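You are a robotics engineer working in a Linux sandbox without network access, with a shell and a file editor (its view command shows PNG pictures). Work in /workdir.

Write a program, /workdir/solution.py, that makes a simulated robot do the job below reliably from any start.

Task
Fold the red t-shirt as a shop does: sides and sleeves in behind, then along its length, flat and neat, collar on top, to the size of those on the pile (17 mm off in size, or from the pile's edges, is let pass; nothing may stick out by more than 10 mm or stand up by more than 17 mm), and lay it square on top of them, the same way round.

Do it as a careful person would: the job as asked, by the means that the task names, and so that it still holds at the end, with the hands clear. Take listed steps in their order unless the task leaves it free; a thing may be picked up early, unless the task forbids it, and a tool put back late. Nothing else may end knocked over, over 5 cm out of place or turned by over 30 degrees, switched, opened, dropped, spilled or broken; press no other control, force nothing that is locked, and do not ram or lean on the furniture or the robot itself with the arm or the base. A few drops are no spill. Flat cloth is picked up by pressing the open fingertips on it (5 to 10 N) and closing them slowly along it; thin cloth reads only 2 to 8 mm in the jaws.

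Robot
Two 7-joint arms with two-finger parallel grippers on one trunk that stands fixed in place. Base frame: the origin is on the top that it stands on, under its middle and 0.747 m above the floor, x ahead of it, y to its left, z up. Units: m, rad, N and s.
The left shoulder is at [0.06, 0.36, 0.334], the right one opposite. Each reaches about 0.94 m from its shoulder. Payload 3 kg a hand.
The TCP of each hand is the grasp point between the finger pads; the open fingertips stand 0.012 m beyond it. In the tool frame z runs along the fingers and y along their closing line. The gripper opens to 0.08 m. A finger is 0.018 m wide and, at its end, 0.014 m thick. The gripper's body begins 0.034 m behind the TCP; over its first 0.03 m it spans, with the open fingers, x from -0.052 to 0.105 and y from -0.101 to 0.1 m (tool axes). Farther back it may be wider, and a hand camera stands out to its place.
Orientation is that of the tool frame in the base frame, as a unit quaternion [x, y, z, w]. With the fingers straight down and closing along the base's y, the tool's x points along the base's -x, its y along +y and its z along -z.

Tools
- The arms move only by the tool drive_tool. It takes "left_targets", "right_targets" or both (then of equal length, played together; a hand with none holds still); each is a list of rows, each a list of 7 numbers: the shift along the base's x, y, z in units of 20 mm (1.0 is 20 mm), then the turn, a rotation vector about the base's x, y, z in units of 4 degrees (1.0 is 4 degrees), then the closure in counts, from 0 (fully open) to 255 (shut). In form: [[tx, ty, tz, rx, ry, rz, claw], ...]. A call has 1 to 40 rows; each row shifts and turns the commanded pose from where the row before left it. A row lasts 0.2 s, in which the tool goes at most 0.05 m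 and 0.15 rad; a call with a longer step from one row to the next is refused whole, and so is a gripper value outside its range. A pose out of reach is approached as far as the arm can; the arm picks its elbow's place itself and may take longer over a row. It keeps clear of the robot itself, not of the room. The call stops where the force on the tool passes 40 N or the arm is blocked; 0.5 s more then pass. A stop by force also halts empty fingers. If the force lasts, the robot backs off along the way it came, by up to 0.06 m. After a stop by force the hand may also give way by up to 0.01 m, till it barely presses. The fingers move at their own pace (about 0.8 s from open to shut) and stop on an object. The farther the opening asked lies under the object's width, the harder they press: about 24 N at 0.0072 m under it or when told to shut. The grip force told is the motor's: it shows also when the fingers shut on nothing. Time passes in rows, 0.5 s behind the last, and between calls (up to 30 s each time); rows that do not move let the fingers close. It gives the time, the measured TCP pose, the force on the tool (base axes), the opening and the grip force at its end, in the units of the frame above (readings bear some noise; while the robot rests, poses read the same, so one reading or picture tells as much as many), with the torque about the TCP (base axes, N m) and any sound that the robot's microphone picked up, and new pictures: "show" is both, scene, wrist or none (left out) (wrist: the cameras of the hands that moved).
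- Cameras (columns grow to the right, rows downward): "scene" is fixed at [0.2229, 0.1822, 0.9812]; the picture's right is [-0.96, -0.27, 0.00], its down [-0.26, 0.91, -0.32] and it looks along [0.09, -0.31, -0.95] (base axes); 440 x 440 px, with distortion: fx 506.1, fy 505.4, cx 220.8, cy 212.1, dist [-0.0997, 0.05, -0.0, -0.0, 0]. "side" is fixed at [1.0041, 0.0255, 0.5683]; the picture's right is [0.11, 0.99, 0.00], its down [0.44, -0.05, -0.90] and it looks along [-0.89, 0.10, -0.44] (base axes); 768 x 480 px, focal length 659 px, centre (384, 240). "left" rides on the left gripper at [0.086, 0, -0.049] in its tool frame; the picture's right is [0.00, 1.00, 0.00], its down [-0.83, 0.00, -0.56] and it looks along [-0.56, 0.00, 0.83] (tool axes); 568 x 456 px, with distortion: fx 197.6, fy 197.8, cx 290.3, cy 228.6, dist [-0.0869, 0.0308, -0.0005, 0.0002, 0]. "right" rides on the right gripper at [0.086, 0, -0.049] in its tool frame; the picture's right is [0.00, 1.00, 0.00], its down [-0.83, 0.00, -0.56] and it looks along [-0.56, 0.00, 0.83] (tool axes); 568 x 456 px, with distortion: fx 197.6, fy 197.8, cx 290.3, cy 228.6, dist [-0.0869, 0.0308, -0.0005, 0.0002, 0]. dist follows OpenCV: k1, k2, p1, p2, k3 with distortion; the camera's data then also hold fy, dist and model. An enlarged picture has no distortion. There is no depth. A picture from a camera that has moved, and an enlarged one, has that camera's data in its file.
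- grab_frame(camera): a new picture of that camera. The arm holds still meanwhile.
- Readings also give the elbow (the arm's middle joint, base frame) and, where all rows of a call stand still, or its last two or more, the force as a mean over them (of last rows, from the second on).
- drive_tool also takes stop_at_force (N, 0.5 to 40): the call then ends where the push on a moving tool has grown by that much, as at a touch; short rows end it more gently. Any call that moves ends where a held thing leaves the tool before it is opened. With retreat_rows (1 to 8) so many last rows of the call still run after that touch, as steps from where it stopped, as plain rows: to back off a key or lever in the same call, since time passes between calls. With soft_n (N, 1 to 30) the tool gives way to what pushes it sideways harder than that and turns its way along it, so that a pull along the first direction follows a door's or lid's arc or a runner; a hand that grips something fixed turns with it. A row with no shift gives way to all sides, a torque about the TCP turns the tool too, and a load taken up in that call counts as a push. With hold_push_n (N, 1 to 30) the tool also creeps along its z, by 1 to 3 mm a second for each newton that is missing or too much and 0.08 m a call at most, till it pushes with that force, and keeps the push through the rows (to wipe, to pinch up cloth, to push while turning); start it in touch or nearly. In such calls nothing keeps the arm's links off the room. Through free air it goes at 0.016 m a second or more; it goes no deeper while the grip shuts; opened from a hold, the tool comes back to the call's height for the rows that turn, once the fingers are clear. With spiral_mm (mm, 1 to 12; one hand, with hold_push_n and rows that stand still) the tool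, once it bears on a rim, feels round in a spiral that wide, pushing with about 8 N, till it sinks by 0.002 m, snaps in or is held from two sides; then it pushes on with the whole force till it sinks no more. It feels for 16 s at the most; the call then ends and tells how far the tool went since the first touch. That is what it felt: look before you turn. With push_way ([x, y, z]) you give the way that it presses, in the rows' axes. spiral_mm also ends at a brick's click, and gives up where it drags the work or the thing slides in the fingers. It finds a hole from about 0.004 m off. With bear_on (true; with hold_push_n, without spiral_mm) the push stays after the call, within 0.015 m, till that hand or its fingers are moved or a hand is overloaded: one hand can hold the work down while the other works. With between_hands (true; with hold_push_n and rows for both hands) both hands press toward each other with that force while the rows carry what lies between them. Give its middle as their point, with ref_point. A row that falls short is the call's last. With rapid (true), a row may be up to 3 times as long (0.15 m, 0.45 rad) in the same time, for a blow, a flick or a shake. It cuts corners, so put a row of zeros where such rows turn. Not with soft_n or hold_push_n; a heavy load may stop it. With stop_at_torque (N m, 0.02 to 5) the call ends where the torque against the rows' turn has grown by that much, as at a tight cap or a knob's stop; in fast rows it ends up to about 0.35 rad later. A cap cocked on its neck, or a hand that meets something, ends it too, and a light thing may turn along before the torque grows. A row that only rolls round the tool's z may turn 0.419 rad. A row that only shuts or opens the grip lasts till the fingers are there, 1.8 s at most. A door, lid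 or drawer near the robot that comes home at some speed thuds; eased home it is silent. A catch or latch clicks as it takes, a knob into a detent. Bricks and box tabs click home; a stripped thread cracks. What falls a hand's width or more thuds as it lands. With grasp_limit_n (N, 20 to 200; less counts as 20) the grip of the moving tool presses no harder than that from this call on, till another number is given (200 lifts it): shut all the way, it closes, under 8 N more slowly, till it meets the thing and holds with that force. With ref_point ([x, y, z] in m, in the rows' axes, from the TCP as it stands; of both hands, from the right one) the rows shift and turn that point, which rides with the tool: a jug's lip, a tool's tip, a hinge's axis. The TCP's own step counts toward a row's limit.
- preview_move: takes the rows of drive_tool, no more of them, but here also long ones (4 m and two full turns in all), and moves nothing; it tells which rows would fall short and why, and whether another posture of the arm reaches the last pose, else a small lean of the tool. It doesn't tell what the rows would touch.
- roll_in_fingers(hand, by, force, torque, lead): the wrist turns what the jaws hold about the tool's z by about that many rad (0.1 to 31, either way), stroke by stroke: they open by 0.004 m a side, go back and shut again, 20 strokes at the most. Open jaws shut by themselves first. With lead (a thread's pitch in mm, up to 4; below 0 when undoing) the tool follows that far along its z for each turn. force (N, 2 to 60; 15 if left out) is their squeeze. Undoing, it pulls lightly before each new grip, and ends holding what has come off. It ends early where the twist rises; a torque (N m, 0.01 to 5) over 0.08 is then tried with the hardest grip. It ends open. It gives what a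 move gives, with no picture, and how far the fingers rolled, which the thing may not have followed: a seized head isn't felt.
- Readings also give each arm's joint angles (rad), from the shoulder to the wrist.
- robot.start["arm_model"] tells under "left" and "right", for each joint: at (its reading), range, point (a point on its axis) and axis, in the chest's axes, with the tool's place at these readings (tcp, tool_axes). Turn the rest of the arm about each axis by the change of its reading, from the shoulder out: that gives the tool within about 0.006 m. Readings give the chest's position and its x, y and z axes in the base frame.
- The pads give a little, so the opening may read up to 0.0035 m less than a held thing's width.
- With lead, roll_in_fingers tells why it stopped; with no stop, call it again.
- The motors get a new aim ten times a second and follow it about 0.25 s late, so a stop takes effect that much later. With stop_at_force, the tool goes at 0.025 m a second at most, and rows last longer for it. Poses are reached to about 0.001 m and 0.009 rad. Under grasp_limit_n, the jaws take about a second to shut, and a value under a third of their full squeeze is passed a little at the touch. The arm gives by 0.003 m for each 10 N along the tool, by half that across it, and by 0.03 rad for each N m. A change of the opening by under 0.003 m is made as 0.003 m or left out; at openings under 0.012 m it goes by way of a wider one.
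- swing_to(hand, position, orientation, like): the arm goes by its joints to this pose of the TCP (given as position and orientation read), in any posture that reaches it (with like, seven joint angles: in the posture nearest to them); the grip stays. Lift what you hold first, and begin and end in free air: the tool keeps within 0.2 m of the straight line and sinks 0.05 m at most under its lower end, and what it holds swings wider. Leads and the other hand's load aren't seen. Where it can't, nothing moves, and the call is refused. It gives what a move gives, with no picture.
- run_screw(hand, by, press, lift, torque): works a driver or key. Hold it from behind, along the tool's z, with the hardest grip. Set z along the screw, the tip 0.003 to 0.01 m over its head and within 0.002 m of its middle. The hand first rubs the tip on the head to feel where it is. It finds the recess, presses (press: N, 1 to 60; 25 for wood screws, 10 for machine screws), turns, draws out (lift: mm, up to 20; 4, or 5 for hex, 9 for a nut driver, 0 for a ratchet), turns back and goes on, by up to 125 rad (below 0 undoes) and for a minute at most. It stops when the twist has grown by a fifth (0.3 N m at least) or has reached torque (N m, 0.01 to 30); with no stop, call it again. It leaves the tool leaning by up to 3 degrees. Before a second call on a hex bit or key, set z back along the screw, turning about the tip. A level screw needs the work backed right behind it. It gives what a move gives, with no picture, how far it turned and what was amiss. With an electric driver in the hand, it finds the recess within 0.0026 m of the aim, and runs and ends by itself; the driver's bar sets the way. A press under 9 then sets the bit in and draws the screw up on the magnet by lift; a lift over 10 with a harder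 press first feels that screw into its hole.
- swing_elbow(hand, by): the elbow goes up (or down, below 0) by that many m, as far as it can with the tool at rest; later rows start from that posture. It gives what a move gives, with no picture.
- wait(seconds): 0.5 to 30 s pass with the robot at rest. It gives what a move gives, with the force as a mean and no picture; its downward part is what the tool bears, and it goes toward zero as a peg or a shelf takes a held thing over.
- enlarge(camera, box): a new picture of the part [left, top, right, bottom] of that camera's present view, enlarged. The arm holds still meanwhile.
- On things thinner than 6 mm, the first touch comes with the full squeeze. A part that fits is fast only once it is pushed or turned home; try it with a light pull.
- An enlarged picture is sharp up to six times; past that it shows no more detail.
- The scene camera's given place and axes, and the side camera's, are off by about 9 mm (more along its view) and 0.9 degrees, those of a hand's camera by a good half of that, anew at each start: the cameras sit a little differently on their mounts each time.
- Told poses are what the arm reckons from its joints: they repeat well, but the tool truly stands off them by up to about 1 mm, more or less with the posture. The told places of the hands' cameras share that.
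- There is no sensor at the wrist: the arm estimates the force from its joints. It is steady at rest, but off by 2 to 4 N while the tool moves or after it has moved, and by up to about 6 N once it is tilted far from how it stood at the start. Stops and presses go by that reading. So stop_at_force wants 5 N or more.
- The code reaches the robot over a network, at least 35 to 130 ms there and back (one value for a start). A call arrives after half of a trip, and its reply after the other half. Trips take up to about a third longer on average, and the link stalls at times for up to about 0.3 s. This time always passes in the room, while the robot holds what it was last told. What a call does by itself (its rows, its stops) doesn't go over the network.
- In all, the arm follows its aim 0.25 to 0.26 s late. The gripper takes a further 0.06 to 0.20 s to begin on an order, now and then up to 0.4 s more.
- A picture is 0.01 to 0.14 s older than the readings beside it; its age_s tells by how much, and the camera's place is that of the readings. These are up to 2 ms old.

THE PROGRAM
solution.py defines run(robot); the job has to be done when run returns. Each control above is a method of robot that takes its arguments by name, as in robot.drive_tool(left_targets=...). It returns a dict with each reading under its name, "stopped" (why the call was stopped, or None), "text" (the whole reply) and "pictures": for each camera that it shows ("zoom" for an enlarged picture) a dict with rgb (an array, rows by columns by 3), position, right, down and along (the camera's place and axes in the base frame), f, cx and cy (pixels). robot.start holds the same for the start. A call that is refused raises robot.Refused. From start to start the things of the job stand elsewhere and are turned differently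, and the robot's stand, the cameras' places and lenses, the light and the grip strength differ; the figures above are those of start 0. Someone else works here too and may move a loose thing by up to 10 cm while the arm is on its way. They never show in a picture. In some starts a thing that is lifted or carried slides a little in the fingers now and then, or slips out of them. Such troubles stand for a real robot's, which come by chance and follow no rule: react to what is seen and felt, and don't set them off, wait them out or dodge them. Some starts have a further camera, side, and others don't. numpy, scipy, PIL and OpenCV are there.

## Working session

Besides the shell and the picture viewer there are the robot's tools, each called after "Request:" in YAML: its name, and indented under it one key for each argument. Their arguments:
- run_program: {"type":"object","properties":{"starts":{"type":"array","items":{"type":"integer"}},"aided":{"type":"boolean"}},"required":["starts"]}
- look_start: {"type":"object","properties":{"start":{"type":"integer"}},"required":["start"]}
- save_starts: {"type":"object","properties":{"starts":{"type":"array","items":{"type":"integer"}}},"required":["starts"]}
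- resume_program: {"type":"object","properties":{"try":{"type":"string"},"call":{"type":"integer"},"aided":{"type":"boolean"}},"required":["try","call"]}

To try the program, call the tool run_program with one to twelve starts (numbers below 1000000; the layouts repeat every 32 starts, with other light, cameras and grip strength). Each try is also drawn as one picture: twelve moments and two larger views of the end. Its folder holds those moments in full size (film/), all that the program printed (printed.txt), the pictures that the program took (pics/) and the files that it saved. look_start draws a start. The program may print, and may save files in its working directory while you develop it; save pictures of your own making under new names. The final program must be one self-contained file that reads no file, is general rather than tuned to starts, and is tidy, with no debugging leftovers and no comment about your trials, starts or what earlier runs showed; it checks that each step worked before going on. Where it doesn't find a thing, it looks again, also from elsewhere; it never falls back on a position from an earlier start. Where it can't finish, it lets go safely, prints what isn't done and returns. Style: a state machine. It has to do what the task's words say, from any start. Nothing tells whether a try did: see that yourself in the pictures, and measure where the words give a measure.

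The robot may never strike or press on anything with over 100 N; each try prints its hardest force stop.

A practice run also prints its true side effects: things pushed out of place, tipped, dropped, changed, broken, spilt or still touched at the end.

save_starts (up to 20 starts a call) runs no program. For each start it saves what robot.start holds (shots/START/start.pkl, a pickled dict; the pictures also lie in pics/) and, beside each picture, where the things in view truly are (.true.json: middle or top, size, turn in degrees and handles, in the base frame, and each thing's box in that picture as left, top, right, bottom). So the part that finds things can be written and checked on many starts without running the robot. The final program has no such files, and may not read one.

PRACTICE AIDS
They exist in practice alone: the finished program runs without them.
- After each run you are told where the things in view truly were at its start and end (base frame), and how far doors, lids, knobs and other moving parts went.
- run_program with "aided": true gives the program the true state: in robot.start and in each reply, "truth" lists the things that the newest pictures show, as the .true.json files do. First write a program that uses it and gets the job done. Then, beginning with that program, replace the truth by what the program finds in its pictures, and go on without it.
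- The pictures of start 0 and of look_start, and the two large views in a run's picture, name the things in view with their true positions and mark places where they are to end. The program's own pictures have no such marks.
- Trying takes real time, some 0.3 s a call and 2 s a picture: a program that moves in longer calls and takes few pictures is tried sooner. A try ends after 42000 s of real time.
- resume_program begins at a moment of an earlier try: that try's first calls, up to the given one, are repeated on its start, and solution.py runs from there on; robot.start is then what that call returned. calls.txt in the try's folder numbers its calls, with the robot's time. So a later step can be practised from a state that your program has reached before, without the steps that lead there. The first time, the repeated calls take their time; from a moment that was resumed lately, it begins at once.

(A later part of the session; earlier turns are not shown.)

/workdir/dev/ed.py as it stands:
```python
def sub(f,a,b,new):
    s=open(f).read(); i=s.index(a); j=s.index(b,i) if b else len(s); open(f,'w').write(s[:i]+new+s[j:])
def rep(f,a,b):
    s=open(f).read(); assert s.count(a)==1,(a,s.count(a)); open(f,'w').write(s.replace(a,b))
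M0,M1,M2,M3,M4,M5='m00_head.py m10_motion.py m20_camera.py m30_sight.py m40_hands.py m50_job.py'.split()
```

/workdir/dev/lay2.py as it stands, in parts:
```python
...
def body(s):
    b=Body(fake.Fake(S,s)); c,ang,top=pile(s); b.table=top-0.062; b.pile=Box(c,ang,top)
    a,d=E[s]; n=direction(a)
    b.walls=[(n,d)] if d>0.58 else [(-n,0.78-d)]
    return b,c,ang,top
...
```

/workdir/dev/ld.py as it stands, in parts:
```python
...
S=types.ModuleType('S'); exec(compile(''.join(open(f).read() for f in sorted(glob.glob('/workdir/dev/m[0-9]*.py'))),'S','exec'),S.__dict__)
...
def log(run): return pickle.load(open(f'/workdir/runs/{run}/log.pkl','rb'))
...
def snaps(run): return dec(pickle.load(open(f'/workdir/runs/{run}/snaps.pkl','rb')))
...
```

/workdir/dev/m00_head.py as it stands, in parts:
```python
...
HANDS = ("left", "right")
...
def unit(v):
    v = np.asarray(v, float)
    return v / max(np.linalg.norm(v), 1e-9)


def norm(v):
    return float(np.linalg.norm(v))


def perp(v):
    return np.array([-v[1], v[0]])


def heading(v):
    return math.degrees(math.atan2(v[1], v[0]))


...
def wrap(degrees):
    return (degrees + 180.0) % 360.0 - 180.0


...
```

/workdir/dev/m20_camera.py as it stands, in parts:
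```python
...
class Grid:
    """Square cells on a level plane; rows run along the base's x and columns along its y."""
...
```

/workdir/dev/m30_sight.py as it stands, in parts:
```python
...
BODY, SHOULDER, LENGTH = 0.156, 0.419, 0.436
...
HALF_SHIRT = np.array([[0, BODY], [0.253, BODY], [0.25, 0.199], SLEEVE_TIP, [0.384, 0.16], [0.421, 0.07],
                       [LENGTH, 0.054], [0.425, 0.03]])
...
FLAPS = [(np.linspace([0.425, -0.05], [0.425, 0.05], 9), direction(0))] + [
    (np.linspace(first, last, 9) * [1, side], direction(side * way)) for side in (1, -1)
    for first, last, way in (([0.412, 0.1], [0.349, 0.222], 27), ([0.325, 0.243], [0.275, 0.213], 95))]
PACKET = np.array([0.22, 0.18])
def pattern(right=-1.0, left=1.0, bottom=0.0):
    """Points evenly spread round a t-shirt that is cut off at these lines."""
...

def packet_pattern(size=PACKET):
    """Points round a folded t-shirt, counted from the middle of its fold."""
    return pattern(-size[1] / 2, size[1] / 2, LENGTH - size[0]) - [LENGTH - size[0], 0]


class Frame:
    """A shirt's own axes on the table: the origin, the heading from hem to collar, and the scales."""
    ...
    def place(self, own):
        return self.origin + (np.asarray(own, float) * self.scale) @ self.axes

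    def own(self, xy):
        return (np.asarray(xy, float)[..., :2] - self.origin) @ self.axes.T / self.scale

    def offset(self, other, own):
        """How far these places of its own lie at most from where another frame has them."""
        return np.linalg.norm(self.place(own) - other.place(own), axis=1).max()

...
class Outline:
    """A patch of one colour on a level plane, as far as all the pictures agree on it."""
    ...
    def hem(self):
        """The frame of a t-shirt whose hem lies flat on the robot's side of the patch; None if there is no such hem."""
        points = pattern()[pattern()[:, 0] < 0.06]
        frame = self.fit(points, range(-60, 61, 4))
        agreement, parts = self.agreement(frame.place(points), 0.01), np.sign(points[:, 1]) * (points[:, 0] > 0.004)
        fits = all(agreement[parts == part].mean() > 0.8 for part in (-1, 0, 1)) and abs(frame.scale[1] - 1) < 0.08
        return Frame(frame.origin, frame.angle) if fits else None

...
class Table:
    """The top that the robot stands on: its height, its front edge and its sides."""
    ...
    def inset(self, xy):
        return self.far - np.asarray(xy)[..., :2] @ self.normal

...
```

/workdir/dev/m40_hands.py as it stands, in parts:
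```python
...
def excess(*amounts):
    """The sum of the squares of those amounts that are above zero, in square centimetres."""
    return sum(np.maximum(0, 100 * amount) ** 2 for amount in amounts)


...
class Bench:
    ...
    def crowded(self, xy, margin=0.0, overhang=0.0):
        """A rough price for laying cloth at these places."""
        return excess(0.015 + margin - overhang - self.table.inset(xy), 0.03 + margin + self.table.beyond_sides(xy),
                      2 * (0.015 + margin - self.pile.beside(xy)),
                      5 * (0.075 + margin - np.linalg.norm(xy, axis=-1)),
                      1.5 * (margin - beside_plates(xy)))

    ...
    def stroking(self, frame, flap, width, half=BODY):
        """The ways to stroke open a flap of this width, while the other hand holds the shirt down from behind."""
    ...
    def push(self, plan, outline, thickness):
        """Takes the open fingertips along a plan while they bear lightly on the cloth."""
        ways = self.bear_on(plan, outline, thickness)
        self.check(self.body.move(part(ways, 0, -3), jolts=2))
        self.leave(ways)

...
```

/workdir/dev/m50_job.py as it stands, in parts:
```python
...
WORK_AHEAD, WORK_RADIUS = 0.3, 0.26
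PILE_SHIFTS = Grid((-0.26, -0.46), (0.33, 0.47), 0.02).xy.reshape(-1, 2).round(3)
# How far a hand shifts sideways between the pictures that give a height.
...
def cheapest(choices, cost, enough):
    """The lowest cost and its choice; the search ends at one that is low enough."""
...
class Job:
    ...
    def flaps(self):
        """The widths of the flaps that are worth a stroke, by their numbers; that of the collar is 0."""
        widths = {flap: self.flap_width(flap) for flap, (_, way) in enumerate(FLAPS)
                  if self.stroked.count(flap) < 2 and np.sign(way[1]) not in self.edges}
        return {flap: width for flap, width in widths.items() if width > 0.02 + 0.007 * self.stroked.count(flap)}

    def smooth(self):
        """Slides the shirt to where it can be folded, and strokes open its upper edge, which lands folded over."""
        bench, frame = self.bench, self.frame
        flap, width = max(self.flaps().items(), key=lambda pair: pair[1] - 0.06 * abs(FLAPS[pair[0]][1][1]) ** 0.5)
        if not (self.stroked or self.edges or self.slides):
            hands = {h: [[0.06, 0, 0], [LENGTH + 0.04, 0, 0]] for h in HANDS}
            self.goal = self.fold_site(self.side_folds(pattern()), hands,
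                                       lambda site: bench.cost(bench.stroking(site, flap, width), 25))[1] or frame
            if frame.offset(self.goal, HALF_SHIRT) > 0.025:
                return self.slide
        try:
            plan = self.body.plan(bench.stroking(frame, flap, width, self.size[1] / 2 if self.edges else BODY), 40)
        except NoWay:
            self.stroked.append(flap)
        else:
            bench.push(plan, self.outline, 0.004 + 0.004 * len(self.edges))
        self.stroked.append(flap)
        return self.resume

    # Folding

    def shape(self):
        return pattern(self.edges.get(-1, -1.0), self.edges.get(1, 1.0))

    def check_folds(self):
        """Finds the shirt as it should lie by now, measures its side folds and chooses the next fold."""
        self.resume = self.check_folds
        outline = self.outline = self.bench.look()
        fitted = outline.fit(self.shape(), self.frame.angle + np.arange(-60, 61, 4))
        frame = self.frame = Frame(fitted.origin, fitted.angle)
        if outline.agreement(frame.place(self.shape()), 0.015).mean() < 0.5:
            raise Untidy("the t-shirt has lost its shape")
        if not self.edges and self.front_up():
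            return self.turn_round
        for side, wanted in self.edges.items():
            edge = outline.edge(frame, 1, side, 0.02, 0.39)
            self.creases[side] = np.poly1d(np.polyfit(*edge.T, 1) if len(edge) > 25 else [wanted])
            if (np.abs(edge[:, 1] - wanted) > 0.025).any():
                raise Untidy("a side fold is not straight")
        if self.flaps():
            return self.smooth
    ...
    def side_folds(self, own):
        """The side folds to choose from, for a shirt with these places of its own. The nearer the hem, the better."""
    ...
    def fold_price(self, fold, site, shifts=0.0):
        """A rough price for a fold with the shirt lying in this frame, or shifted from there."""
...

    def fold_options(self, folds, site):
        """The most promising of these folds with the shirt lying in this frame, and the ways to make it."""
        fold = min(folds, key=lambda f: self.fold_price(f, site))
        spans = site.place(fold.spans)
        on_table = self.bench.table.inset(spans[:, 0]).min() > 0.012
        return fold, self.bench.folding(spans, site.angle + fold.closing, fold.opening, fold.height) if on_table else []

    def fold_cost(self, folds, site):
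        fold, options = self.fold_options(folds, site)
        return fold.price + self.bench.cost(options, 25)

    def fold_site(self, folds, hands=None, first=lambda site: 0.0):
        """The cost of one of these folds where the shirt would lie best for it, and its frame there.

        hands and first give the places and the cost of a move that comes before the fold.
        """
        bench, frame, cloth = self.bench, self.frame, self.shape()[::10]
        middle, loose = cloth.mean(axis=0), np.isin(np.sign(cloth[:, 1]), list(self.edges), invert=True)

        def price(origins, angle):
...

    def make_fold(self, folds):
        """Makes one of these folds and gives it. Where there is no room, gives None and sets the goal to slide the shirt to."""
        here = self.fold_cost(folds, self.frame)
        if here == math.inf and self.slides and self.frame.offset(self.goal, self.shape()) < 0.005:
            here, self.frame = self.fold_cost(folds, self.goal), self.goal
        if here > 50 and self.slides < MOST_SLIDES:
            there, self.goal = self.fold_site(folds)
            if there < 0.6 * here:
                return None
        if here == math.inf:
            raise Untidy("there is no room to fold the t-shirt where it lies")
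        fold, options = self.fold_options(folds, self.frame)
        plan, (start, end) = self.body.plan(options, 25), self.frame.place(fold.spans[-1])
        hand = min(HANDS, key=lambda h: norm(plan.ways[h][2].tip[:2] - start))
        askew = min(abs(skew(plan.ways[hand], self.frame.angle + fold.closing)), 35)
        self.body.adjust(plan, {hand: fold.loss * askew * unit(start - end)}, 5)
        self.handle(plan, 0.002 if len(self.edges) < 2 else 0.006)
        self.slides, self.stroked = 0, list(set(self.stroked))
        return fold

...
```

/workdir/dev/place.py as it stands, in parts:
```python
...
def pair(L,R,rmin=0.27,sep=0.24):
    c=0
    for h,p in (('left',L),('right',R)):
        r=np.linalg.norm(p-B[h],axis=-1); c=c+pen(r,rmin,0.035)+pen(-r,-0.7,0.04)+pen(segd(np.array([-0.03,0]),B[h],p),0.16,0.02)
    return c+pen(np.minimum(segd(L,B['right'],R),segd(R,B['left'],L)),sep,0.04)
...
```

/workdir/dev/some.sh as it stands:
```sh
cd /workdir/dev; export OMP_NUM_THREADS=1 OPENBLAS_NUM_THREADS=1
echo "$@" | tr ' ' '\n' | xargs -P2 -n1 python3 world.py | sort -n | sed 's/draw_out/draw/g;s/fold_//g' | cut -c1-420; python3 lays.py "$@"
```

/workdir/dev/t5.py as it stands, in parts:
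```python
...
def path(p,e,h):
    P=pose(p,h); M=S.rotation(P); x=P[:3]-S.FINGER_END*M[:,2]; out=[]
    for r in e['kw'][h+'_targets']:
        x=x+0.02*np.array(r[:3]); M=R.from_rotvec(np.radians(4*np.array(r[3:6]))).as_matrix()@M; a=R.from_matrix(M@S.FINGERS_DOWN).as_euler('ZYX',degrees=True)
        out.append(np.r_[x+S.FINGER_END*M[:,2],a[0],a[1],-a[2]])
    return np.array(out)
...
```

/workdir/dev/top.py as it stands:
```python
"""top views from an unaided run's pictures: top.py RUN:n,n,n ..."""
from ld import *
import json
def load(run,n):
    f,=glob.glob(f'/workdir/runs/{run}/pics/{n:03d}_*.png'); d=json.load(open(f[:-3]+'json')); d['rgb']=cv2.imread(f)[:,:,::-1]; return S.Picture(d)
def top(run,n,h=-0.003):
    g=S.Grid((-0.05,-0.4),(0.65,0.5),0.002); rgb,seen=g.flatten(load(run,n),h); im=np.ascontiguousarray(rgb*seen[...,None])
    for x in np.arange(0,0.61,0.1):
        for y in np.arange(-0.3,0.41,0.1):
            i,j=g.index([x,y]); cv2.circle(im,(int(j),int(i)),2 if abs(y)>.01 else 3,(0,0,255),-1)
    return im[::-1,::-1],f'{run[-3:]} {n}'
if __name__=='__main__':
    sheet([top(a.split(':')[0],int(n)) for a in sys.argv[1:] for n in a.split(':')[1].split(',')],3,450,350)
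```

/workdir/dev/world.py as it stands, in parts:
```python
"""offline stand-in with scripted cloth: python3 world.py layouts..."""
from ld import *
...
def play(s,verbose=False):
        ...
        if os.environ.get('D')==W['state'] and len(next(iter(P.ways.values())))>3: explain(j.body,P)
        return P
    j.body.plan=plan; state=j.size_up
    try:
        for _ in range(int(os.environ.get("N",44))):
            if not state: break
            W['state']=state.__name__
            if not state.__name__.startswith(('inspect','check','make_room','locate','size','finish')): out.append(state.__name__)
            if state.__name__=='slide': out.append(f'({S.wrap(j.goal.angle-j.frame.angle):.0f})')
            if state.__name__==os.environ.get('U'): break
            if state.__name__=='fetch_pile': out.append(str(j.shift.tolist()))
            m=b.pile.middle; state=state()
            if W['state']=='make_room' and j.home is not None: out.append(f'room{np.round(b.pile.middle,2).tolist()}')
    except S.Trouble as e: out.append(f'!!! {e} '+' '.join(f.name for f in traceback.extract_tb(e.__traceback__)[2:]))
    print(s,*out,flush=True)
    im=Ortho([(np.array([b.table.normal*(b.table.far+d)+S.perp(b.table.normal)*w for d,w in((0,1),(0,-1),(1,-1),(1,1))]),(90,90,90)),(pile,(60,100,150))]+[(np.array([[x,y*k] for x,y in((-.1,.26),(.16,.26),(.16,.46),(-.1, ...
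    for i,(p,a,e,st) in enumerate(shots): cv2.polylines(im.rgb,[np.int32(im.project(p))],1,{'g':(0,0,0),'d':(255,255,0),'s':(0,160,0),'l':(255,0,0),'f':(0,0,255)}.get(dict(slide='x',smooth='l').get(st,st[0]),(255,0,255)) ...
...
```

View /workdir/v/a.png

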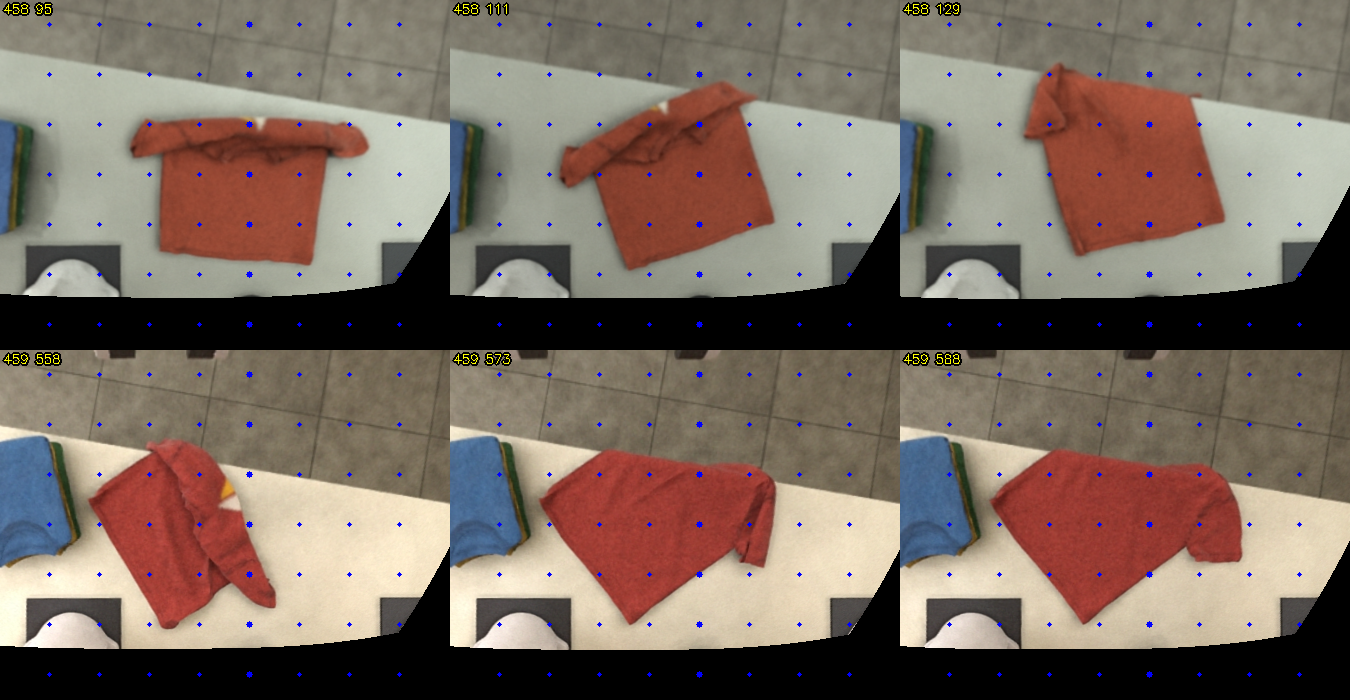

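```bash
cd /workdir/dev; cat > t46.py <<'E'
"""hanging share and slip toward the edge"""
from ld import *
g=S.Grid((0.005,-0.245),(0.44,0.25),0.01).xy.reshape(-1,2); poly=S.pattern().astype(np.float32)
AREA=np.array([p for p in g if cv2.pointPolygonTest(poly,tuple(map(float,p)),False)>0])
def share(T,F): return (T.inset(F.place(AREA))<0).mean()
if __name__=='__main__':
  for a in sys.argv[1:]:
    for f in sorted(glob.glob(f'../runs/{a}*/snaps.pkl')):
        run=f[8:-10]
        try: D=snaps(run)
        except Exception: continue
        out=[];m=0
        for k,d in sorted(D.items()):
            F,T=d['job'].get('frame'),d['bench']['table']
            if F is None or len(d['job']['edges'])>1 or d['state'] not in('smooth','fold_side','slide'): continue
            s=share(T,F); e=len(d['job']['edges']); m=max(m,s*(e==0)); out.append(f"{d['state'][:2]}{e}:{100*s:.0f}/{1000*T.inset(F.place([.2,0])):.0f}")
        if m>0.17: print(run[:3],run[9:],'far',round(T.far,2),*out[:12])
E
python3 t46.py 06 07 08 | cut -c1-170
cat > /tmp/w/x.py <<'E'
from top import *
from t46 import share
for run,ns in(('087_start458',(111,129)),('087_start459',(573,588))):
    fs=sorted(glob.glob(f'../runs/{run}/pics/*_left.png')); n0=int(os.path.basename(fs[1])[:3]); T=S.Table([load(run,n0),load(run,n0+1)],-0.003)
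    for n in ns:
        o=S.Outline([load(run,n),load(run,n+1)],S.is_red,0.0,T,S.Grid((0,-.4),(.6,.5),.002)); F=o.hem(); print(run,n,round(T.far,3),F and (round(F.angle),round(share(T,F),2),round(T.inset(F.place([.2,0])),3)))
L=log('086_start434'); st=[(int(l.split()[0][1:]),l.split()[2]) for l in open('../runs/086_start434/notes.txt') if l[0]=='#']
for (n,s),(m,_) in zip(st,st[1:]):
    if s=='fold_side' and m>n: print([round(b['t']-a['t'],1) for a,b in zip(L[n-1:m],L[n:m])])
E
python3 - < /tmp/w/x.py
```

```text
061 98 far 0.43 fo0:25/116 fo1:23/124 fo1:23/123 fo1:0/234
062 107 far 0.4 fo0:29/105 fo0:2/187
062 111 far 0.4 fo0:31/99 fo0:14/122 fo0:10/132 fo0:10/133 fo0:9/136 fo0:8/140 fo0:8/139
064 128 far 0.54 sm0:11/166 sm0:8/177 sm0:12/160 sm0:23/123 sm0:8/179 sm0:12/165
064 130 far 0.44 sm0:18/140 sm0:13/160 sm0:22/122 sm0:43/50 sm0:18/141 sm0:39/68
064 137 far 0.46 sm0:21/127 sm0:21/127 sm0:18/141 sm0:18/137 sm0:32/95 sm0:16/147
064 139 far 0.41 sm0:30/101 sm0:23/118 sm0:27/100 sm0:72/-69 sm0:21/120
064 143 far 0.41 sm0:35/84 sm0:23/114 sm0:23/114 sm0:37/73
073 160 far 0.52 sm0:25/117 sm0:6/187 fo0:9/173 fo1:9/174
073 162 far 0.43 sm0:28/109 sm0:13/160 fo0:14/157 fo0:14/156 fo0:14/157 fo0:13/159 fo0:13/162
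073 169 far 0.46 sm0:11/167 sm0:16/148 sm0:16/148 sm0:24/119 sm0:16/149 fo0:18/142 fo1:17/145 fo1:0/238
073 171 far 0.41 sm0:33/94 sm0:22/119 sm0:24/120 sm0:22/115
073 175 far 0.4 sm0:26/111 sm0:22/119 sm0:24/111 sm0:25/106
074 192 far 0.54 sm0:17/143 sm0:7/183 sm0:8/179 fo0:9/175 fo1:8/177
074 194 far 0.44 sm0:22/127 sm0:20/113 fo0:22/109 fo1:23/102 fo1:0/227
074 200 far 0.55 sm0:18/138 sm0:6/185 sm0:7/181 fo0:8/178 fo1:8/178 fo1:8/178
074 205 far 0.47 sm0:18/139 sm0:18/141 fo0:19/135 fo1:19/135 fo1:0/233 fo1:0/224 fo1:0/223
076 262 far 0.5 sm0:27/111 sm0:17/142 fo0:18/140 fo1:18/140 fo1:0/234 sm0:24/117 sm0:18/127 fo0:23/110 fo1:22/113 fo1:0/227
076 267 far 0.41 sm0:26/116 sm0:23/114 fo0:24/111 fo1:25/108 fo1:0/225
076 270 far 0.37 sm0:21/128 sm0:23/109 sm0:26/99 fo0:27/94 fo1:28/91 fo1:0/229
076 271 far 0.4 fo0:40/69 sm0:22/122 fo0:22/120 fo1:23/118 fo1:0/223
076 273 far 0.34 sm0:40/67
077 299 far 0.41 sm0:26/115 sm0:24/111 fo0:28/96 fo1:29/95 sm1:0/219 sm1:0/216 fo1:0/216
077 301 far 0.47 sm0:15/153 sm0:18/142 fo0:19/134 fo1:19/138 fo1:0/229
077 303 far 0.4 fo0:36/82 sm0:24/113 sm0:24/110 fo0:25/108 fo1:25/106 fo1:0/226
077 313 far 0.53 sm0:20/134 sm0:13/163 sm0:13/160 fo0:14/157 fo1:15/154 fo1:0/255
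077 315 far 0.48 sm0:21/130 sm0:18/139 sm0:18/139 fo0:18/140 fo1:18/141 sm1:0/230 fo1:0/231
077 316 far 0.5 sm0:12/164 sm0:19/133 fo0:19/130 fo1:22/121 fo1:0/232
078 321 far 0.52 sm0:13/156 sm0:11/168 fo0:12/166 fo1:12/167 fo1:0/249 sm0:22/128 sm0:14/157 sm0:25/119 sm0:14/156 sm0:16/147 fo0:17/146 fo1:16/149
078 323 far 0.48 sm0:35/75 sm0:18/113 sm0:20/107 fo0:19/109 fo1:19/109 fo1:0/232
078 330 far 0.46 sm0:19/136 sm0:21/124 sm0:22/120 fo0:23/116 fo1:24/112 fo1:0/228 sm0:25/117 sm0:19/132 sm0:21/128 fo0:22/124 fo1:22/124 fo1:0/226
078 336 far 0.49 sm0:14/154 sm0:17/143 fo0:19/138 fo1:19/138 fo1:0/223
078 337 far 0.34 fo0:32/96 sm0:18/114 fo0:22/100 fo1:21/101 fo1:0/233 sm0:19/138 sm0:25/97 sm0:40/44 fo0:46/48 sm0:15/130 sm0:18/120 sm0:17/123
078 350 far 0.51 sm0:13/159 sm0:21/123 fo0:22/121 fo1:22/121 fo1:0/226
079 363 far 0.41 sm0:35/82 sm0:23/115 sm0:25/105 fo0:33/77 fo1:35/71 fo1:0/232
079 366 far 0.38 sm0:18/140 sm0:18/122 fo0:19/116 fo1:19/118 fo1:0/264
079 367 far 0.4 sm0:39/72 sm0:23/110 sm0:32/79 fo0:32/77 fo1:33/75 sm1:0/223 sm0:30/101 sm0:24/109 fo0:29/90 fo1:29/92 fo1:0/231
079 369 far 0.34 sm0:16/148 sm0:19/110 fo0:23/96 fo1:24/92 fo1:0/230
079 370 far 0.68 sm0:2/212 sm0:0/348 sm0:0/345 fo0:0/348 fo1:0/347 sm0:18/121 sm0:3/202 sm0:0/350 sm0:5/191 sm0:0/334 sm0:3/204 sm0:0/344
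079 376 far 0.55 sm0:8/175 sm0:6/188 fo0:8/176 fo1:8/178 sm0:27/111 sm0:6/186 sm0:9/180 sm0:9/179 sm0:9/178 sm0:11/164 sm0:6/185 sm0:9/174
079 379 far 0.48 sm0:26/115 sm0:16/147 fo0:19/134 fo1:18/138 fo1:0/224
079 380 far 0.5 sm0:26/116 sm0:18/140 sm0:18/139 sm0:20/128 fo0:21/126 fo1:22/125 fo1:0/236
079 383 far 0.5 sm0:16/148 sm0:20/131 sm0:20/129 fo0:20/128 fo1:22/119 fo1:0/224 sm0:49/10 sm0:21/124 sm0:35/73 sm0:38/65 sm0:38/66 sm0:19/136
086 418 far 0.44 sm0:25/117 sm0:21/114 sm0:24/103 fo0:24/102 fo0:22/108 fo1:23/104 fo1:2/197 fo1:0/233 sm0:42/49 sm0:23/111 sm0:16/148 sm0:22/114
086 421 far 0.67 sm0:0/233 sm0:0/353 sm0:0/332 sm0:4/194 sm0:0/269 sm0:1/251 sm0:0/264 sm0:6/186 sm0:0/267 sm0:1/248 fo0:0/254 sm1:0/257
086 427 far 0.41 sm0:32/90 sm0:23/113 sm0:28/93 sm0:20/112 fo0:18/119 fo0:19/125 fo1:18/133 sm1:0/227 fo1:0/225
086 428 far 0.67 sm0:0/243 sm0:0/344 sm0:0/339 sm0:0/332 sm0:0/332 sm0:5/193 sm0:1/249 sm0:1/242 sm0:0/263 sm0:40/46 sm0:0/247 sm0:0/348
086 430 far 0.37 sm0:29/103 sm0:19/114 sm0:24/97 fo0:25/96 fo1:26/91 fo1:0/223
086 433 far 0.34 sm0:10/172 sm0:20/110 fo0:22/103 fo1:24/96 fo1:0/259 sm0:26/115 sm0:21/104 fo0:22/98 fo1:22/100 fo1:0/237
086 434 far 0.68 sm0:10/170 sm0:0/348 sm0:0/348 sm0:0/321 sm0:0/318 sm0:31/75 sm0:27/85 sm0:29/77 sm0:3/199 sm0:0/348 sm0:0/345 sm0:0/345
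086 447 far 0.5 sm0:13/159 sm0:20/132 fo0:21/125 fo1:22/122 fo1:0/228
087_start458 111 0.458 (18, np.float64(0.2), np.float64(0.13))
087_start458 129 0.458 (12, np.float64(0.26), np.float64(0.106))
087_start459 573 0.404 (-53, np.float64(0.32), np.float64(0.069))
087_start459 588 0.404 (-52, np.float64(0.33), np.float64(0.066))Traceback (most recent call last):
  File "<stdin>", line 9, in <module>
KeyError: 't'
```

```bash
cd /workdir/dev; cat > t47.py <<'E'
"""slip of the shirt in strokes"""
from t46 import *
import re,ast
rows=[]
for a in sys.argv[1:]:
  for f in sorted(glob.glob(f'../runs/{a}*/snaps.pkl')):
    run=f[8:-10]; D=snaps(run); N=open(f'../runs/{run}/notes.txt').read().split('\n'); ks=sorted(D)
    for i,l in enumerate(N[:-1]):
        m=re.match(r'#(\d+) \(m(\d+)\) smooth',l)
        if not m or 'plan' not in N[i+1] or int(m[2]) not in D: continue
        k=int(m[2]); d=D[k]
        if d['job']['edges'] or d['state']!='smooth': continue
        nx=[D[j] for j in ks if j>k and D[j]['state'] not in('inspect','check_folds','recover')]
        if not nx or nx[0]['job']['frame'] is None: continue
        F,G,T=d['job']['frame'],nx[0]['job']['frame'],d['bench']['table']
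        v=[ast.literal_eval(x) for x in re.findall(r'\[[^\]]*\]',N[i+1])]; hold,first,last=np.array(v[0]),np.array(v[4]),np.array(v[6][:2]); al=S.unit(last-first)
        lever=(hold-first)@S.perp(al); mv=G.place(F.own(hold))-hold
        rows.append((abs(lever),f"{run[:3]} {run[9:]} far {T.far:.2f} n{len(d['job']['stroked'])} dir {S.wrap(S.heading(al)-F.angle):.0f} len {1000*S.norm(last-first):.0f} hold {np.round(1000*F.own(hold)).astype(int)} pitch {v[1][1]} lever {1000*lever:.0f} back {1000*(first-hold)@al:.0f} | turn {S.wrap(G.angle-F.angle):.1f} holdmove {1000*mv@al:.0f} share {100*share(T,F):.0f}>{100*share(T,G):.0f}",share(T,F)))
for r in sorted(rows):
    if r[2]>0.15: print(r[1])
E
python3 t47.py 076 077 078 079 086
```

```text
078 323 far 0.48 n2 dir -27 len 190 hold [25  4] pitch 9 lever -15 back 225 | turn -1.1 holdmove 2 share 20>19
078 323 far 0.48 n2 dir 0 len 300 hold [25 24] pitch 9 lever 24 back 125 | turn 1.3 holdmove 3 share 18>20
086 418 far 0.44 n4 dir 27 len 149 hold [ 65 -36] pitch 15 lever -33 back 246 | turn 0.3 holdmove 3 share 29>29
086 418 far 0.44 n4 dir 27 len 116 hold [ 65 -56] pitch 16 lever -49 back 289 | turn 4.9 holdmove 3 share 29>26
078 337 far 0.34 n3 dir -27 len 103 hold [ 25 -36] pitch 15 lever -51 back 295 | turn -0.2 holdmove -1 share 17>17
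078 337 far 0.34 n3 dir 0 len 300 hold [ 25 -56] pitch 29 lever -55 back 125 | turn 3.9 holdmove 7 share 15>18
079 383 far 0.50 n2 dir -27 len 144 hold [65 64] pitch 15 lever 56 back 265 | turn 0.5 holdmove 2 share 20>20
086 418 far 0.44 n3 dir -27 len 198 hold [25 84] pitch 17 lever 57 back 255 | turn 0.2 holdmove 4 share 24>24
077 301 far 0.47 n1 dir -0 len 300 hold [25 64] pitch -4 lever 63 back 126 | turn 1.2 holdmove 6 share 18>19
077 315 far 0.48 n2 dir -0 len 300 hold [25 64] pitch -4 lever 63 back 125 | turn -0.6 holdmove 1 share 18>18
077 316 far 0.50 n0 dir -0 len 294 hold [25 64] pitch 14 lever 63 back 131 | turn -0.1 holdmove 2 share 19>19
079 380 far 0.50 n2 dir 0 len 300 hold [25 64] pitch 18 lever 64 back 125 | turn 3.2 holdmove 4 share 18>20
086 418 far 0.44 n1 dir -0 len 300 hold [25 64] pitch -1 lever 64 back 125 | turn 4.5 holdmove 9 share 23>23
079 383 far 0.50 n4 dir -0 len 300 hold [24 64] pitch -1 lever 64 back 126 | turn 0.1 holdmove -0 share 38>38
079 380 far 0.50 n2 dir -0 len 300 hold [25 64] pitch 18 lever 64 back 126 | turn 0.0 holdmove 0 share 18>18
086 447 far 0.50 n1 dir -0 len 300 hold [25 64] pitch 17 lever 64 back 126 | turn 1.2 holdmove 5 share 20>21
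079 383 far 0.50 n1 dir 0 len 300 hold [25 64] pitch 14 lever 64 back 125 | turn -3.3 holdmove 7 share 22>21
078 350 far 0.51 n1 dir 0 len 294 hold [25 64] pitch 12 lever 64 back 131 | turn 0.4 holdmove 2 share 21>22
086 418 far 0.44 n2 dir -0 len 300 hold [25 64] pitch 1 lever 64 back 124 | turn 3.4 holdmove 6 share 24>24
078 336 far 0.49 n1 dir 0 len 300 hold [25 64] pitch -4 lever 64 back 125 | turn 0.0 holdmove 6 share 17>19
079 383 far 0.50 n4 dir 0 len 300 hold [25 64] pitch 0 lever 64 back 125 | turn 0.1 holdmove -1 share 38>38
079 383 far 0.50 n1 dir -0 len 300 hold [25 64] pitch 16 lever 64 back 125 | turn 3.6 holdmove 10 share 21>25
079 379 far 0.48 n1 dir 0 len 300 hold [25 64] pitch -10 lever 64 back 125 | turn -1.9 holdmove 17 share 16>19
086 418 far 0.44 n4 dir 0 len 276 hold [25 64] pitch 3 lever 64 back 149 | turn 3.6 holdmove 5 share 22>22
086 418 far 0.44 n3 dir 0 len 300 hold [25 64] pitch 12 lever 65 back 125 | turn 1.2 holdmove 8 share 21>24
086 427 far 0.41 n3 dir 95 len 281 hold [ 265 -115] pitch -17 lever 65 back 82 | turn 23.3 holdmove 103 share 28>20
076 262 far 0.50 n1 dir 0 len 299 hold [25 65] pitch -5 lever 65 back 125 | turn 0.4 holdmove 2 share 17>18
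077 315 far 0.48 n2 dir -27 len 129 hold [65 84] pitch 9 lever 74 back 288 | turn -0.6 holdmove 4 share 18>18
079 383 far 0.50 n4 dir -27 len 294 hold [ 25 104] pitch 16 lever 74 back 168 | turn 12.2 holdmove 15 share 21>35
079 383 far 0.50 n4 dir -27 len 300 hold [ 25 104] pitch 13 lever 75 back 163 | turn 3.6 holdmove 1 share 35>38
078 330 far 0.46 n2 dir 0 len 300 hold [ 25 -76] pitch -2 lever -75 back 125 | turn -1.0 holdmove 2 share 19>21
077 303 far 0.40 n2 dir 0 len 300 hold [ 25 -76] pitch -2 lever -75 back 126 | turn -0.4 holdmove 2 share 24>24
079 367 far 0.40 n2 dir 0 len 300 hold [ 25 -76] pitch -1 lever -76 back 125 | turn -6.6 holdmove 11 share 23>32
079 363 far 0.41 n2 dir 0 len 300 hold [ 25 -76] pitch 2 lever -76 back 125 | turn -1.9 holdmove 4 share 23>25
079 367 far 0.40 n1 dir 0 len 300 hold [ 25 -76] pitch -1 lever -76 back 125 | turn -5.7 holdmove 5 share 24>29
078 337 far 0.34 n2 dir -0 len 300 hold [ 25 -76] pitch -8 lever -76 back 124 | turn -13.2 holdmove 16 share 25>40
076 271 far 0.40 n1 dir 0 len 300 hold [ 25 -76] pitch 1 lever -76 back 125 | turn -0.5 holdmove 1 share 22>22
079 366 far 0.38 n1 dir 0 len 297 hold [ 25 -76] pitch -5 lever -76 back 128 | turn -1.6 holdmove 0 share 18>19
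086 433 far 0.34 n1 dir 0 len 301 hold [ 24 -76] pitch -7 lever -76 back 125 | turn -2.3 holdmove 5 share 20>22
078 337 far 0.34 n1 dir 0 len 301 hold [ 24 -76] pitch -8 lever -76 back 125 | turn -4.5 holdmove 0 share 18>22
086 430 far 0.37 n2 dir 0 len 300 hold [ 25 -76] pitch -1 lever -76 back 125 | turn -5.0 holdmove 1 share 19>24
079 369 far 0.34 n1 dir 0 len 300 hold [ 25 -76] pitch -5 lever -76 back 125 | turn -3.5 holdmove 3 share 19>23
079 375 far 0.49 n1 dir 0 len 301 hold [ 25 -76] pitch -3 lever -76 back 125 | turn -1.8 holdmove 1 share 15>16
077 299 far 0.41 n1 dir -0 len 300 hold [ 25 -76] pitch -1 lever -76 back 125 | turn -3.9 holdmove 4 share 24>28
078 330 far 0.46 n2 dir 0 len 300 hold [ 25 -76] pitch -1 lever -76 back 125 | turn -1.3 holdmove 1 share 21>22
079 383 far 0.50 n2 dir -0 len 282 hold [ 25 -76] pitch 23 lever -76 back 143 | turn -2.1 holdmove 2 share 20>20
078 337 far 0.34 n2 dir 0 len 300 hold [ 25 -76] pitch -13 lever -76 back 125 | turn 0.0 holdmove 1 share 40>41
086 427 far 0.41 n3 dir -0 len 300 hold [ 25 -76] pitch -1 lever -76 back 125 | turn -5.0 holdmove 6 share 23>28
086 433 far 0.34 n1 dir -0 len 300 hold [ 25 -76] pitch -4 lever -76 back 125 | turn -1.2 holdmove 1 share 21>22
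086 418 far 0.44 n4 dir 0 len 226 hold [ 25 -76] pitch 19 lever -76 back 199 | turn -7.9 holdmove 4 share 22>29
076 267 far 0.41 n1 dir -0 len 273 hold [ 25 -76] pitch -2 lever -76 back 152 | turn -2.3 holdmove -3 share 23>24
076 262 far 0.50 n1 dir -0 len 299 hold [ 25 -76] pitch 15 lever -77 back 125 | turn -5.0 holdmove 5 share 18>23
076 270 far 0.37 n2 dir -0 len 276 hold [ 25 -76] pitch -3 lever -77 back 148 | turn -2.2 holdmove 5 share 23>26
086 430 far 0.37 n2 dir 27 len 118 hold [  25 -116] pitch 12 lever -83 back 351 | turn -0.5 holdmove 1 share 24>25
078 337 far 0.34 n3 dir -95 len 233 hold [245 104] pitch 30 lever -84 back 118 | turn -2.1 holdmove 6 share 18>17
086 418 far 0.44 n2 dir 95 len 260 hold [ 245 -116] pitch -9 lever 85 back 102 | turn 0.0 holdmove -1 share 24>24
078 321 far 0.52 n2 dir 95 len 150 hold [ 245 -116] pitch 6 lever 85 back 213 | turn -1.2 holdmove -5 share 16>17
076 270 far 0.37 n2 dir 27 len 132 hold [105 -76] pitch 6 lever -86 back 246 | turn -2.1 holdmove -3 share 26>27
079 380 far 0.50 n2 dir -27 len 126 hold [ 65 104] pitch 16 lever 93 back 301 | turn 0.2 holdmove 5 share 20>21
079 367 far 0.40 n2 dir 27 len 211 hold [  45 -116] pitch 13 lever -93 back 238 | turn 2.9 holdmove 19 share 32>32
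078 330 far 0.46 n2 dir 27 len 114 hold [  44 -116] pitch 15 lever -95 back 336 | turn -1.2 holdmove 2 share 22>23
078 330 far 0.46 n2 dir 27 len 156 hold [  65 -116] pitch 13 lever -103 back 276 | turn -1.0 holdmove 4 share 21>22
079 363 far 0.41 n2 dir 27 len 181 hold [  65 -116] pitch 14 lever -105 back 250 | turn -5.1 holdmove 10 share 25>33
077 303 far 0.40 n2 dir 27 len 126 hold [  85 -116] pitch 11 lever -115 back 287 | turn -1.7 holdmove -1 share 24>25
086 427 far 0.41 n3 dir -0 len 123 hold [  25 -116] pitch 7 lever -117 back 301 | turn 1.0 holdmove 2 share 20>18
```

```bash
cd /workdir/dev; cat > /tmp/w/x.py <<'E'
from ed import *
rep(M3,'''def packet_pattern(size=PACKET):''','''def within(rim):
    """Points evenly spread over the shape with this rim."""
    cells, rim = Grid(rim.min(axis=0) + 0.005, rim.max(axis=0), 0.01).xy.reshape(-1, 2), rim.astype(np.float32)
    return cells[[cv2.pointPolygonTest(rim, cell.tolist(), False) > 0 for cell in cells]]


def packet_pattern(size=PACKET):''')
rep(M5,'''PILE_SHIFTS = Grid(''','''# The share of the unfolded shirt that may hang over the table's edge at no risk: in a stroke, which turns it, and in a fold.
SAFE_IN_STROKE, SAFE_IN_FOLD = 0.12, 0.2
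SHIRT_CELLS = within(pattern())
PILE_SHIFTS = Grid(''')
sub(M5,'    def smooth(self):','    # Folding','''    def smooth(self):
        """Slides the shirt to where it lies safely, and strokes open its upper edge, which lands folded over."""
        bench, frame = self.bench, self.frame
        flap, width = max(self.flaps().items(), key=lambda pair: pair[1] - 0.06 * abs(FLAPS[pair[0]][1][1]) ** 0.5)

        def cost(site):
            return bench.cost(bench.stroking(site, flap, width), 25)

        if not self.edges and self.slides < 2 and (not (self.stroked or self.slides)
                                                   or cost(frame) + self.risk(frame.origin, frame.angle, SAFE_IN_STROKE) > 80):
            self.goal = self.stroke_site(cost, SAFE_IN_STROKE) or self.stroke_site(cost, SAFE_IN_FOLD) or frame
            if frame.offset(self.goal, HALF_SHIRT) > 0.02:
                return self.slide
        try:
            plan = self.body.plan(bench.stroking(frame, flap, width, self.size[1] / 2 if self.edges else BODY), 40)
        except NoWay:
            self.stroked.append(flap)
        else:
            bench.push(plan, self.outline, 0.004 + 0.004 * len(self.edges))
        self.stroked, self.slides = self.stroked + [flap], 0
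        return self.resume

    def risk(self, origins, angle, safe):
        """A price for more than this share of the unfolded shirt hanging over the table's edge, for frames with these origins."""
        table = self.bench.table
        reaches = np.sort(Frame((0, 0), angle).place(SHIRT_CELLS) @ table.normal)
        return excess(1 - np.searchsorted(reaches, table.inset(origins)) / len(reaches) - safe) * (not self.edges)

    def stroke_site(self, cost, safe):
        """The frame in which the shirt would lie best for a stroke with this cost, and if it can be for the first fold too."""
        folds, hands = self.side_folds(pattern()), {h: [[0.06, 0, 0], [LENGTH + 0.04, 0, 0]] for h in HANDS}

        def price(origins, angle):
            folding = self.least_fold_price(folds, origins, angle)
            return np.minimum(folding, 20 + 0.05 * folding) + self.risk(origins, angle, safe)

        return cheapest(self.shirt_sites(np.arange(-60, 61, 5), hands, price), lambda site: (
            max(min(self.fold_cost(folds, site), 55), cost(site)) + self.risk(site.origin, site.angle, safe)), 35)[1]

    def shirt_sites(self, angles, hands, price):
        """Frames that the shirt can be slid to, the best one first. price adds to theirs, by origin and angle."""
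        bench, frame, cloth = self.bench, self.frame, self.shape()[::10]
        middle, loose = cloth.mean(axis=0), np.isin(np.sign(cloth[:, 1]), list(self.edges), invert=True)

        def whole_price(origins, angle):
            turn = Frame((0, 0), angle)
            hanging = np.maximum(0, -bench.table.inset(origins[:, None] + turn.place(cloth))).mean(axis=1)
            shifts = origins + turn.place(middle) - frame.place(middle)
            halfway = Frame(frame.place(middle), (angle + frame.angle) / 2).place(cloth - middle) + shifts[:, None] / 2
            return (price(origins, angle) + ((angle - frame.angle) / (40 if self.edges else 20)) ** 2
                    + 500 * hanging + 30 * excess(hanging - 0.025)
                    + 0.02 * excess(np.linalg.norm(shifts, axis=1)) + 0.3 * bench.crowded(halfway, -0.01, 0.15).sum(axis=1))

        return bench.sites(angles, np.c_[cloth, 0.3 * loose], hands, whole_price, 10)

''')
sub(M5,'    def fold_cost(self, folds, site):','    def make_fold(self, folds):','''    def fold_cost(self, folds, site):
        fold, options = self.fold_options(folds, site)
        return fold.price + self.bench.cost(options, 25) + self.risk(site.origin, site.angle, SAFE_IN_FOLD)

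    def fold_site(self, folds):
        """The cost of one of these folds where the shirt would lie best for it, and its frame there."""
        turns = np.arange(-108, 109, 6) if self.edges else np.arange(-60, 61, 5)
        sites = self.shirt_sites(self.frame.angle + turns, {}, lambda origins, angle: (
            self.least_fold_price(folds, origins, angle) + self.risk(origins, angle, SAFE_IN_FOLD)))
        return cheapest(sites, lambda site: self.fold_cost(folds, site), 35)

''')
rep(M5,'''    def fold_options(self, folds, site):''','''    def least_fold_price(self, folds, origins, angle):
        return np.min([self.fold_price(fold, Frame((0, 0), angle), origins[:, None, None]) for fold in folds], axis=0)

    def fold_options(self, folds, site):''')
rep('world.py',"""            if state.__name__=='slide': out""","""            if state.__name__ in('smooth','fold_side') and not j.edges: out.append(f'<{math.sqrt(j.risk(j.frame.origin,j.frame.angle,0)):.0f}%{j.frame.angle:.0f}>')
            if os.environ.get('U')=='1' and j.edges: break
            if state.__name__=='slide': out""")
E
python3 - < /tmp/w/x.py; time U=1 sh some.sh 2 10 11 14 15 17 6 9 | cut -c1-330
```

```text
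2 draw 7 spread 5 smooth <27%-10> 21 33/4s slide (-10) 0 0 smooth <11%-20> 33/4s 33/4s side <11%-20> 22 22
6 0 room[0.32, 0.45] draw 5/3s spread 10 smooth <17%-0> 15 24 slide (-20) 1 1 smooth <12%-20> 22 22 side <11%-20> 16 16
9 draw 1 spread 10 smooth <21%-0> 15 20 slide (25) 1 1 smooth <14%25> 20 20 side <13%25> 18 18
10 draw 1 spread 4 smooth <24%-0> 22 62/4s 8 81 18 23 slide (20) 1 1 smooth <13%20> 25/2s 25 side <13%20> 18 18
11 draw 1 spread 65/4s smooth <30%15> x x 45/3s 78 x 73/3s x 34 x 20 x 51/4s x x x 29 x x x x slide (20) 9 9 smooth <12%35> 34 34 side <12%35> x 16 slide (-5) 0 0 side <19%30> 16 16
14 0 room[0.35, 0.62] draw 1 spread 7 smooth <18%-20> 15 24 slide (50) 1 1 smooth <13%30> 24 24 side <13%30> 15 15
15 draw 2 spread 15 smooth <40%-0> 96 x x 33/4s x x x 29 x 12 x x x 31 x 27 x 32 x 41 slide (25) 18 18 smooth <12%25> 33/3s 33/2s side <12%25> x 12 slide (-5) 0 0 side <21%20> 12 12
17 0 room[0.37, 0.67] draw 13 spread 20 smooth <19%-20> 18 11 slide (55) 1 1 smooth <13%35> 11 11 side <13%35> 19 19
real	1m56.601s
user	3m46.519s
sys	0m2.487s
```

```bash
cd /workdir/dev; cat lays.py | cut -c1-300
```

```text
from ld import *
sheet([(cv2.imread(f'/tmp/w/lay{s}.png')[:,:,::-1],s) for s in sys.argv[1:]],3,500,300)
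```

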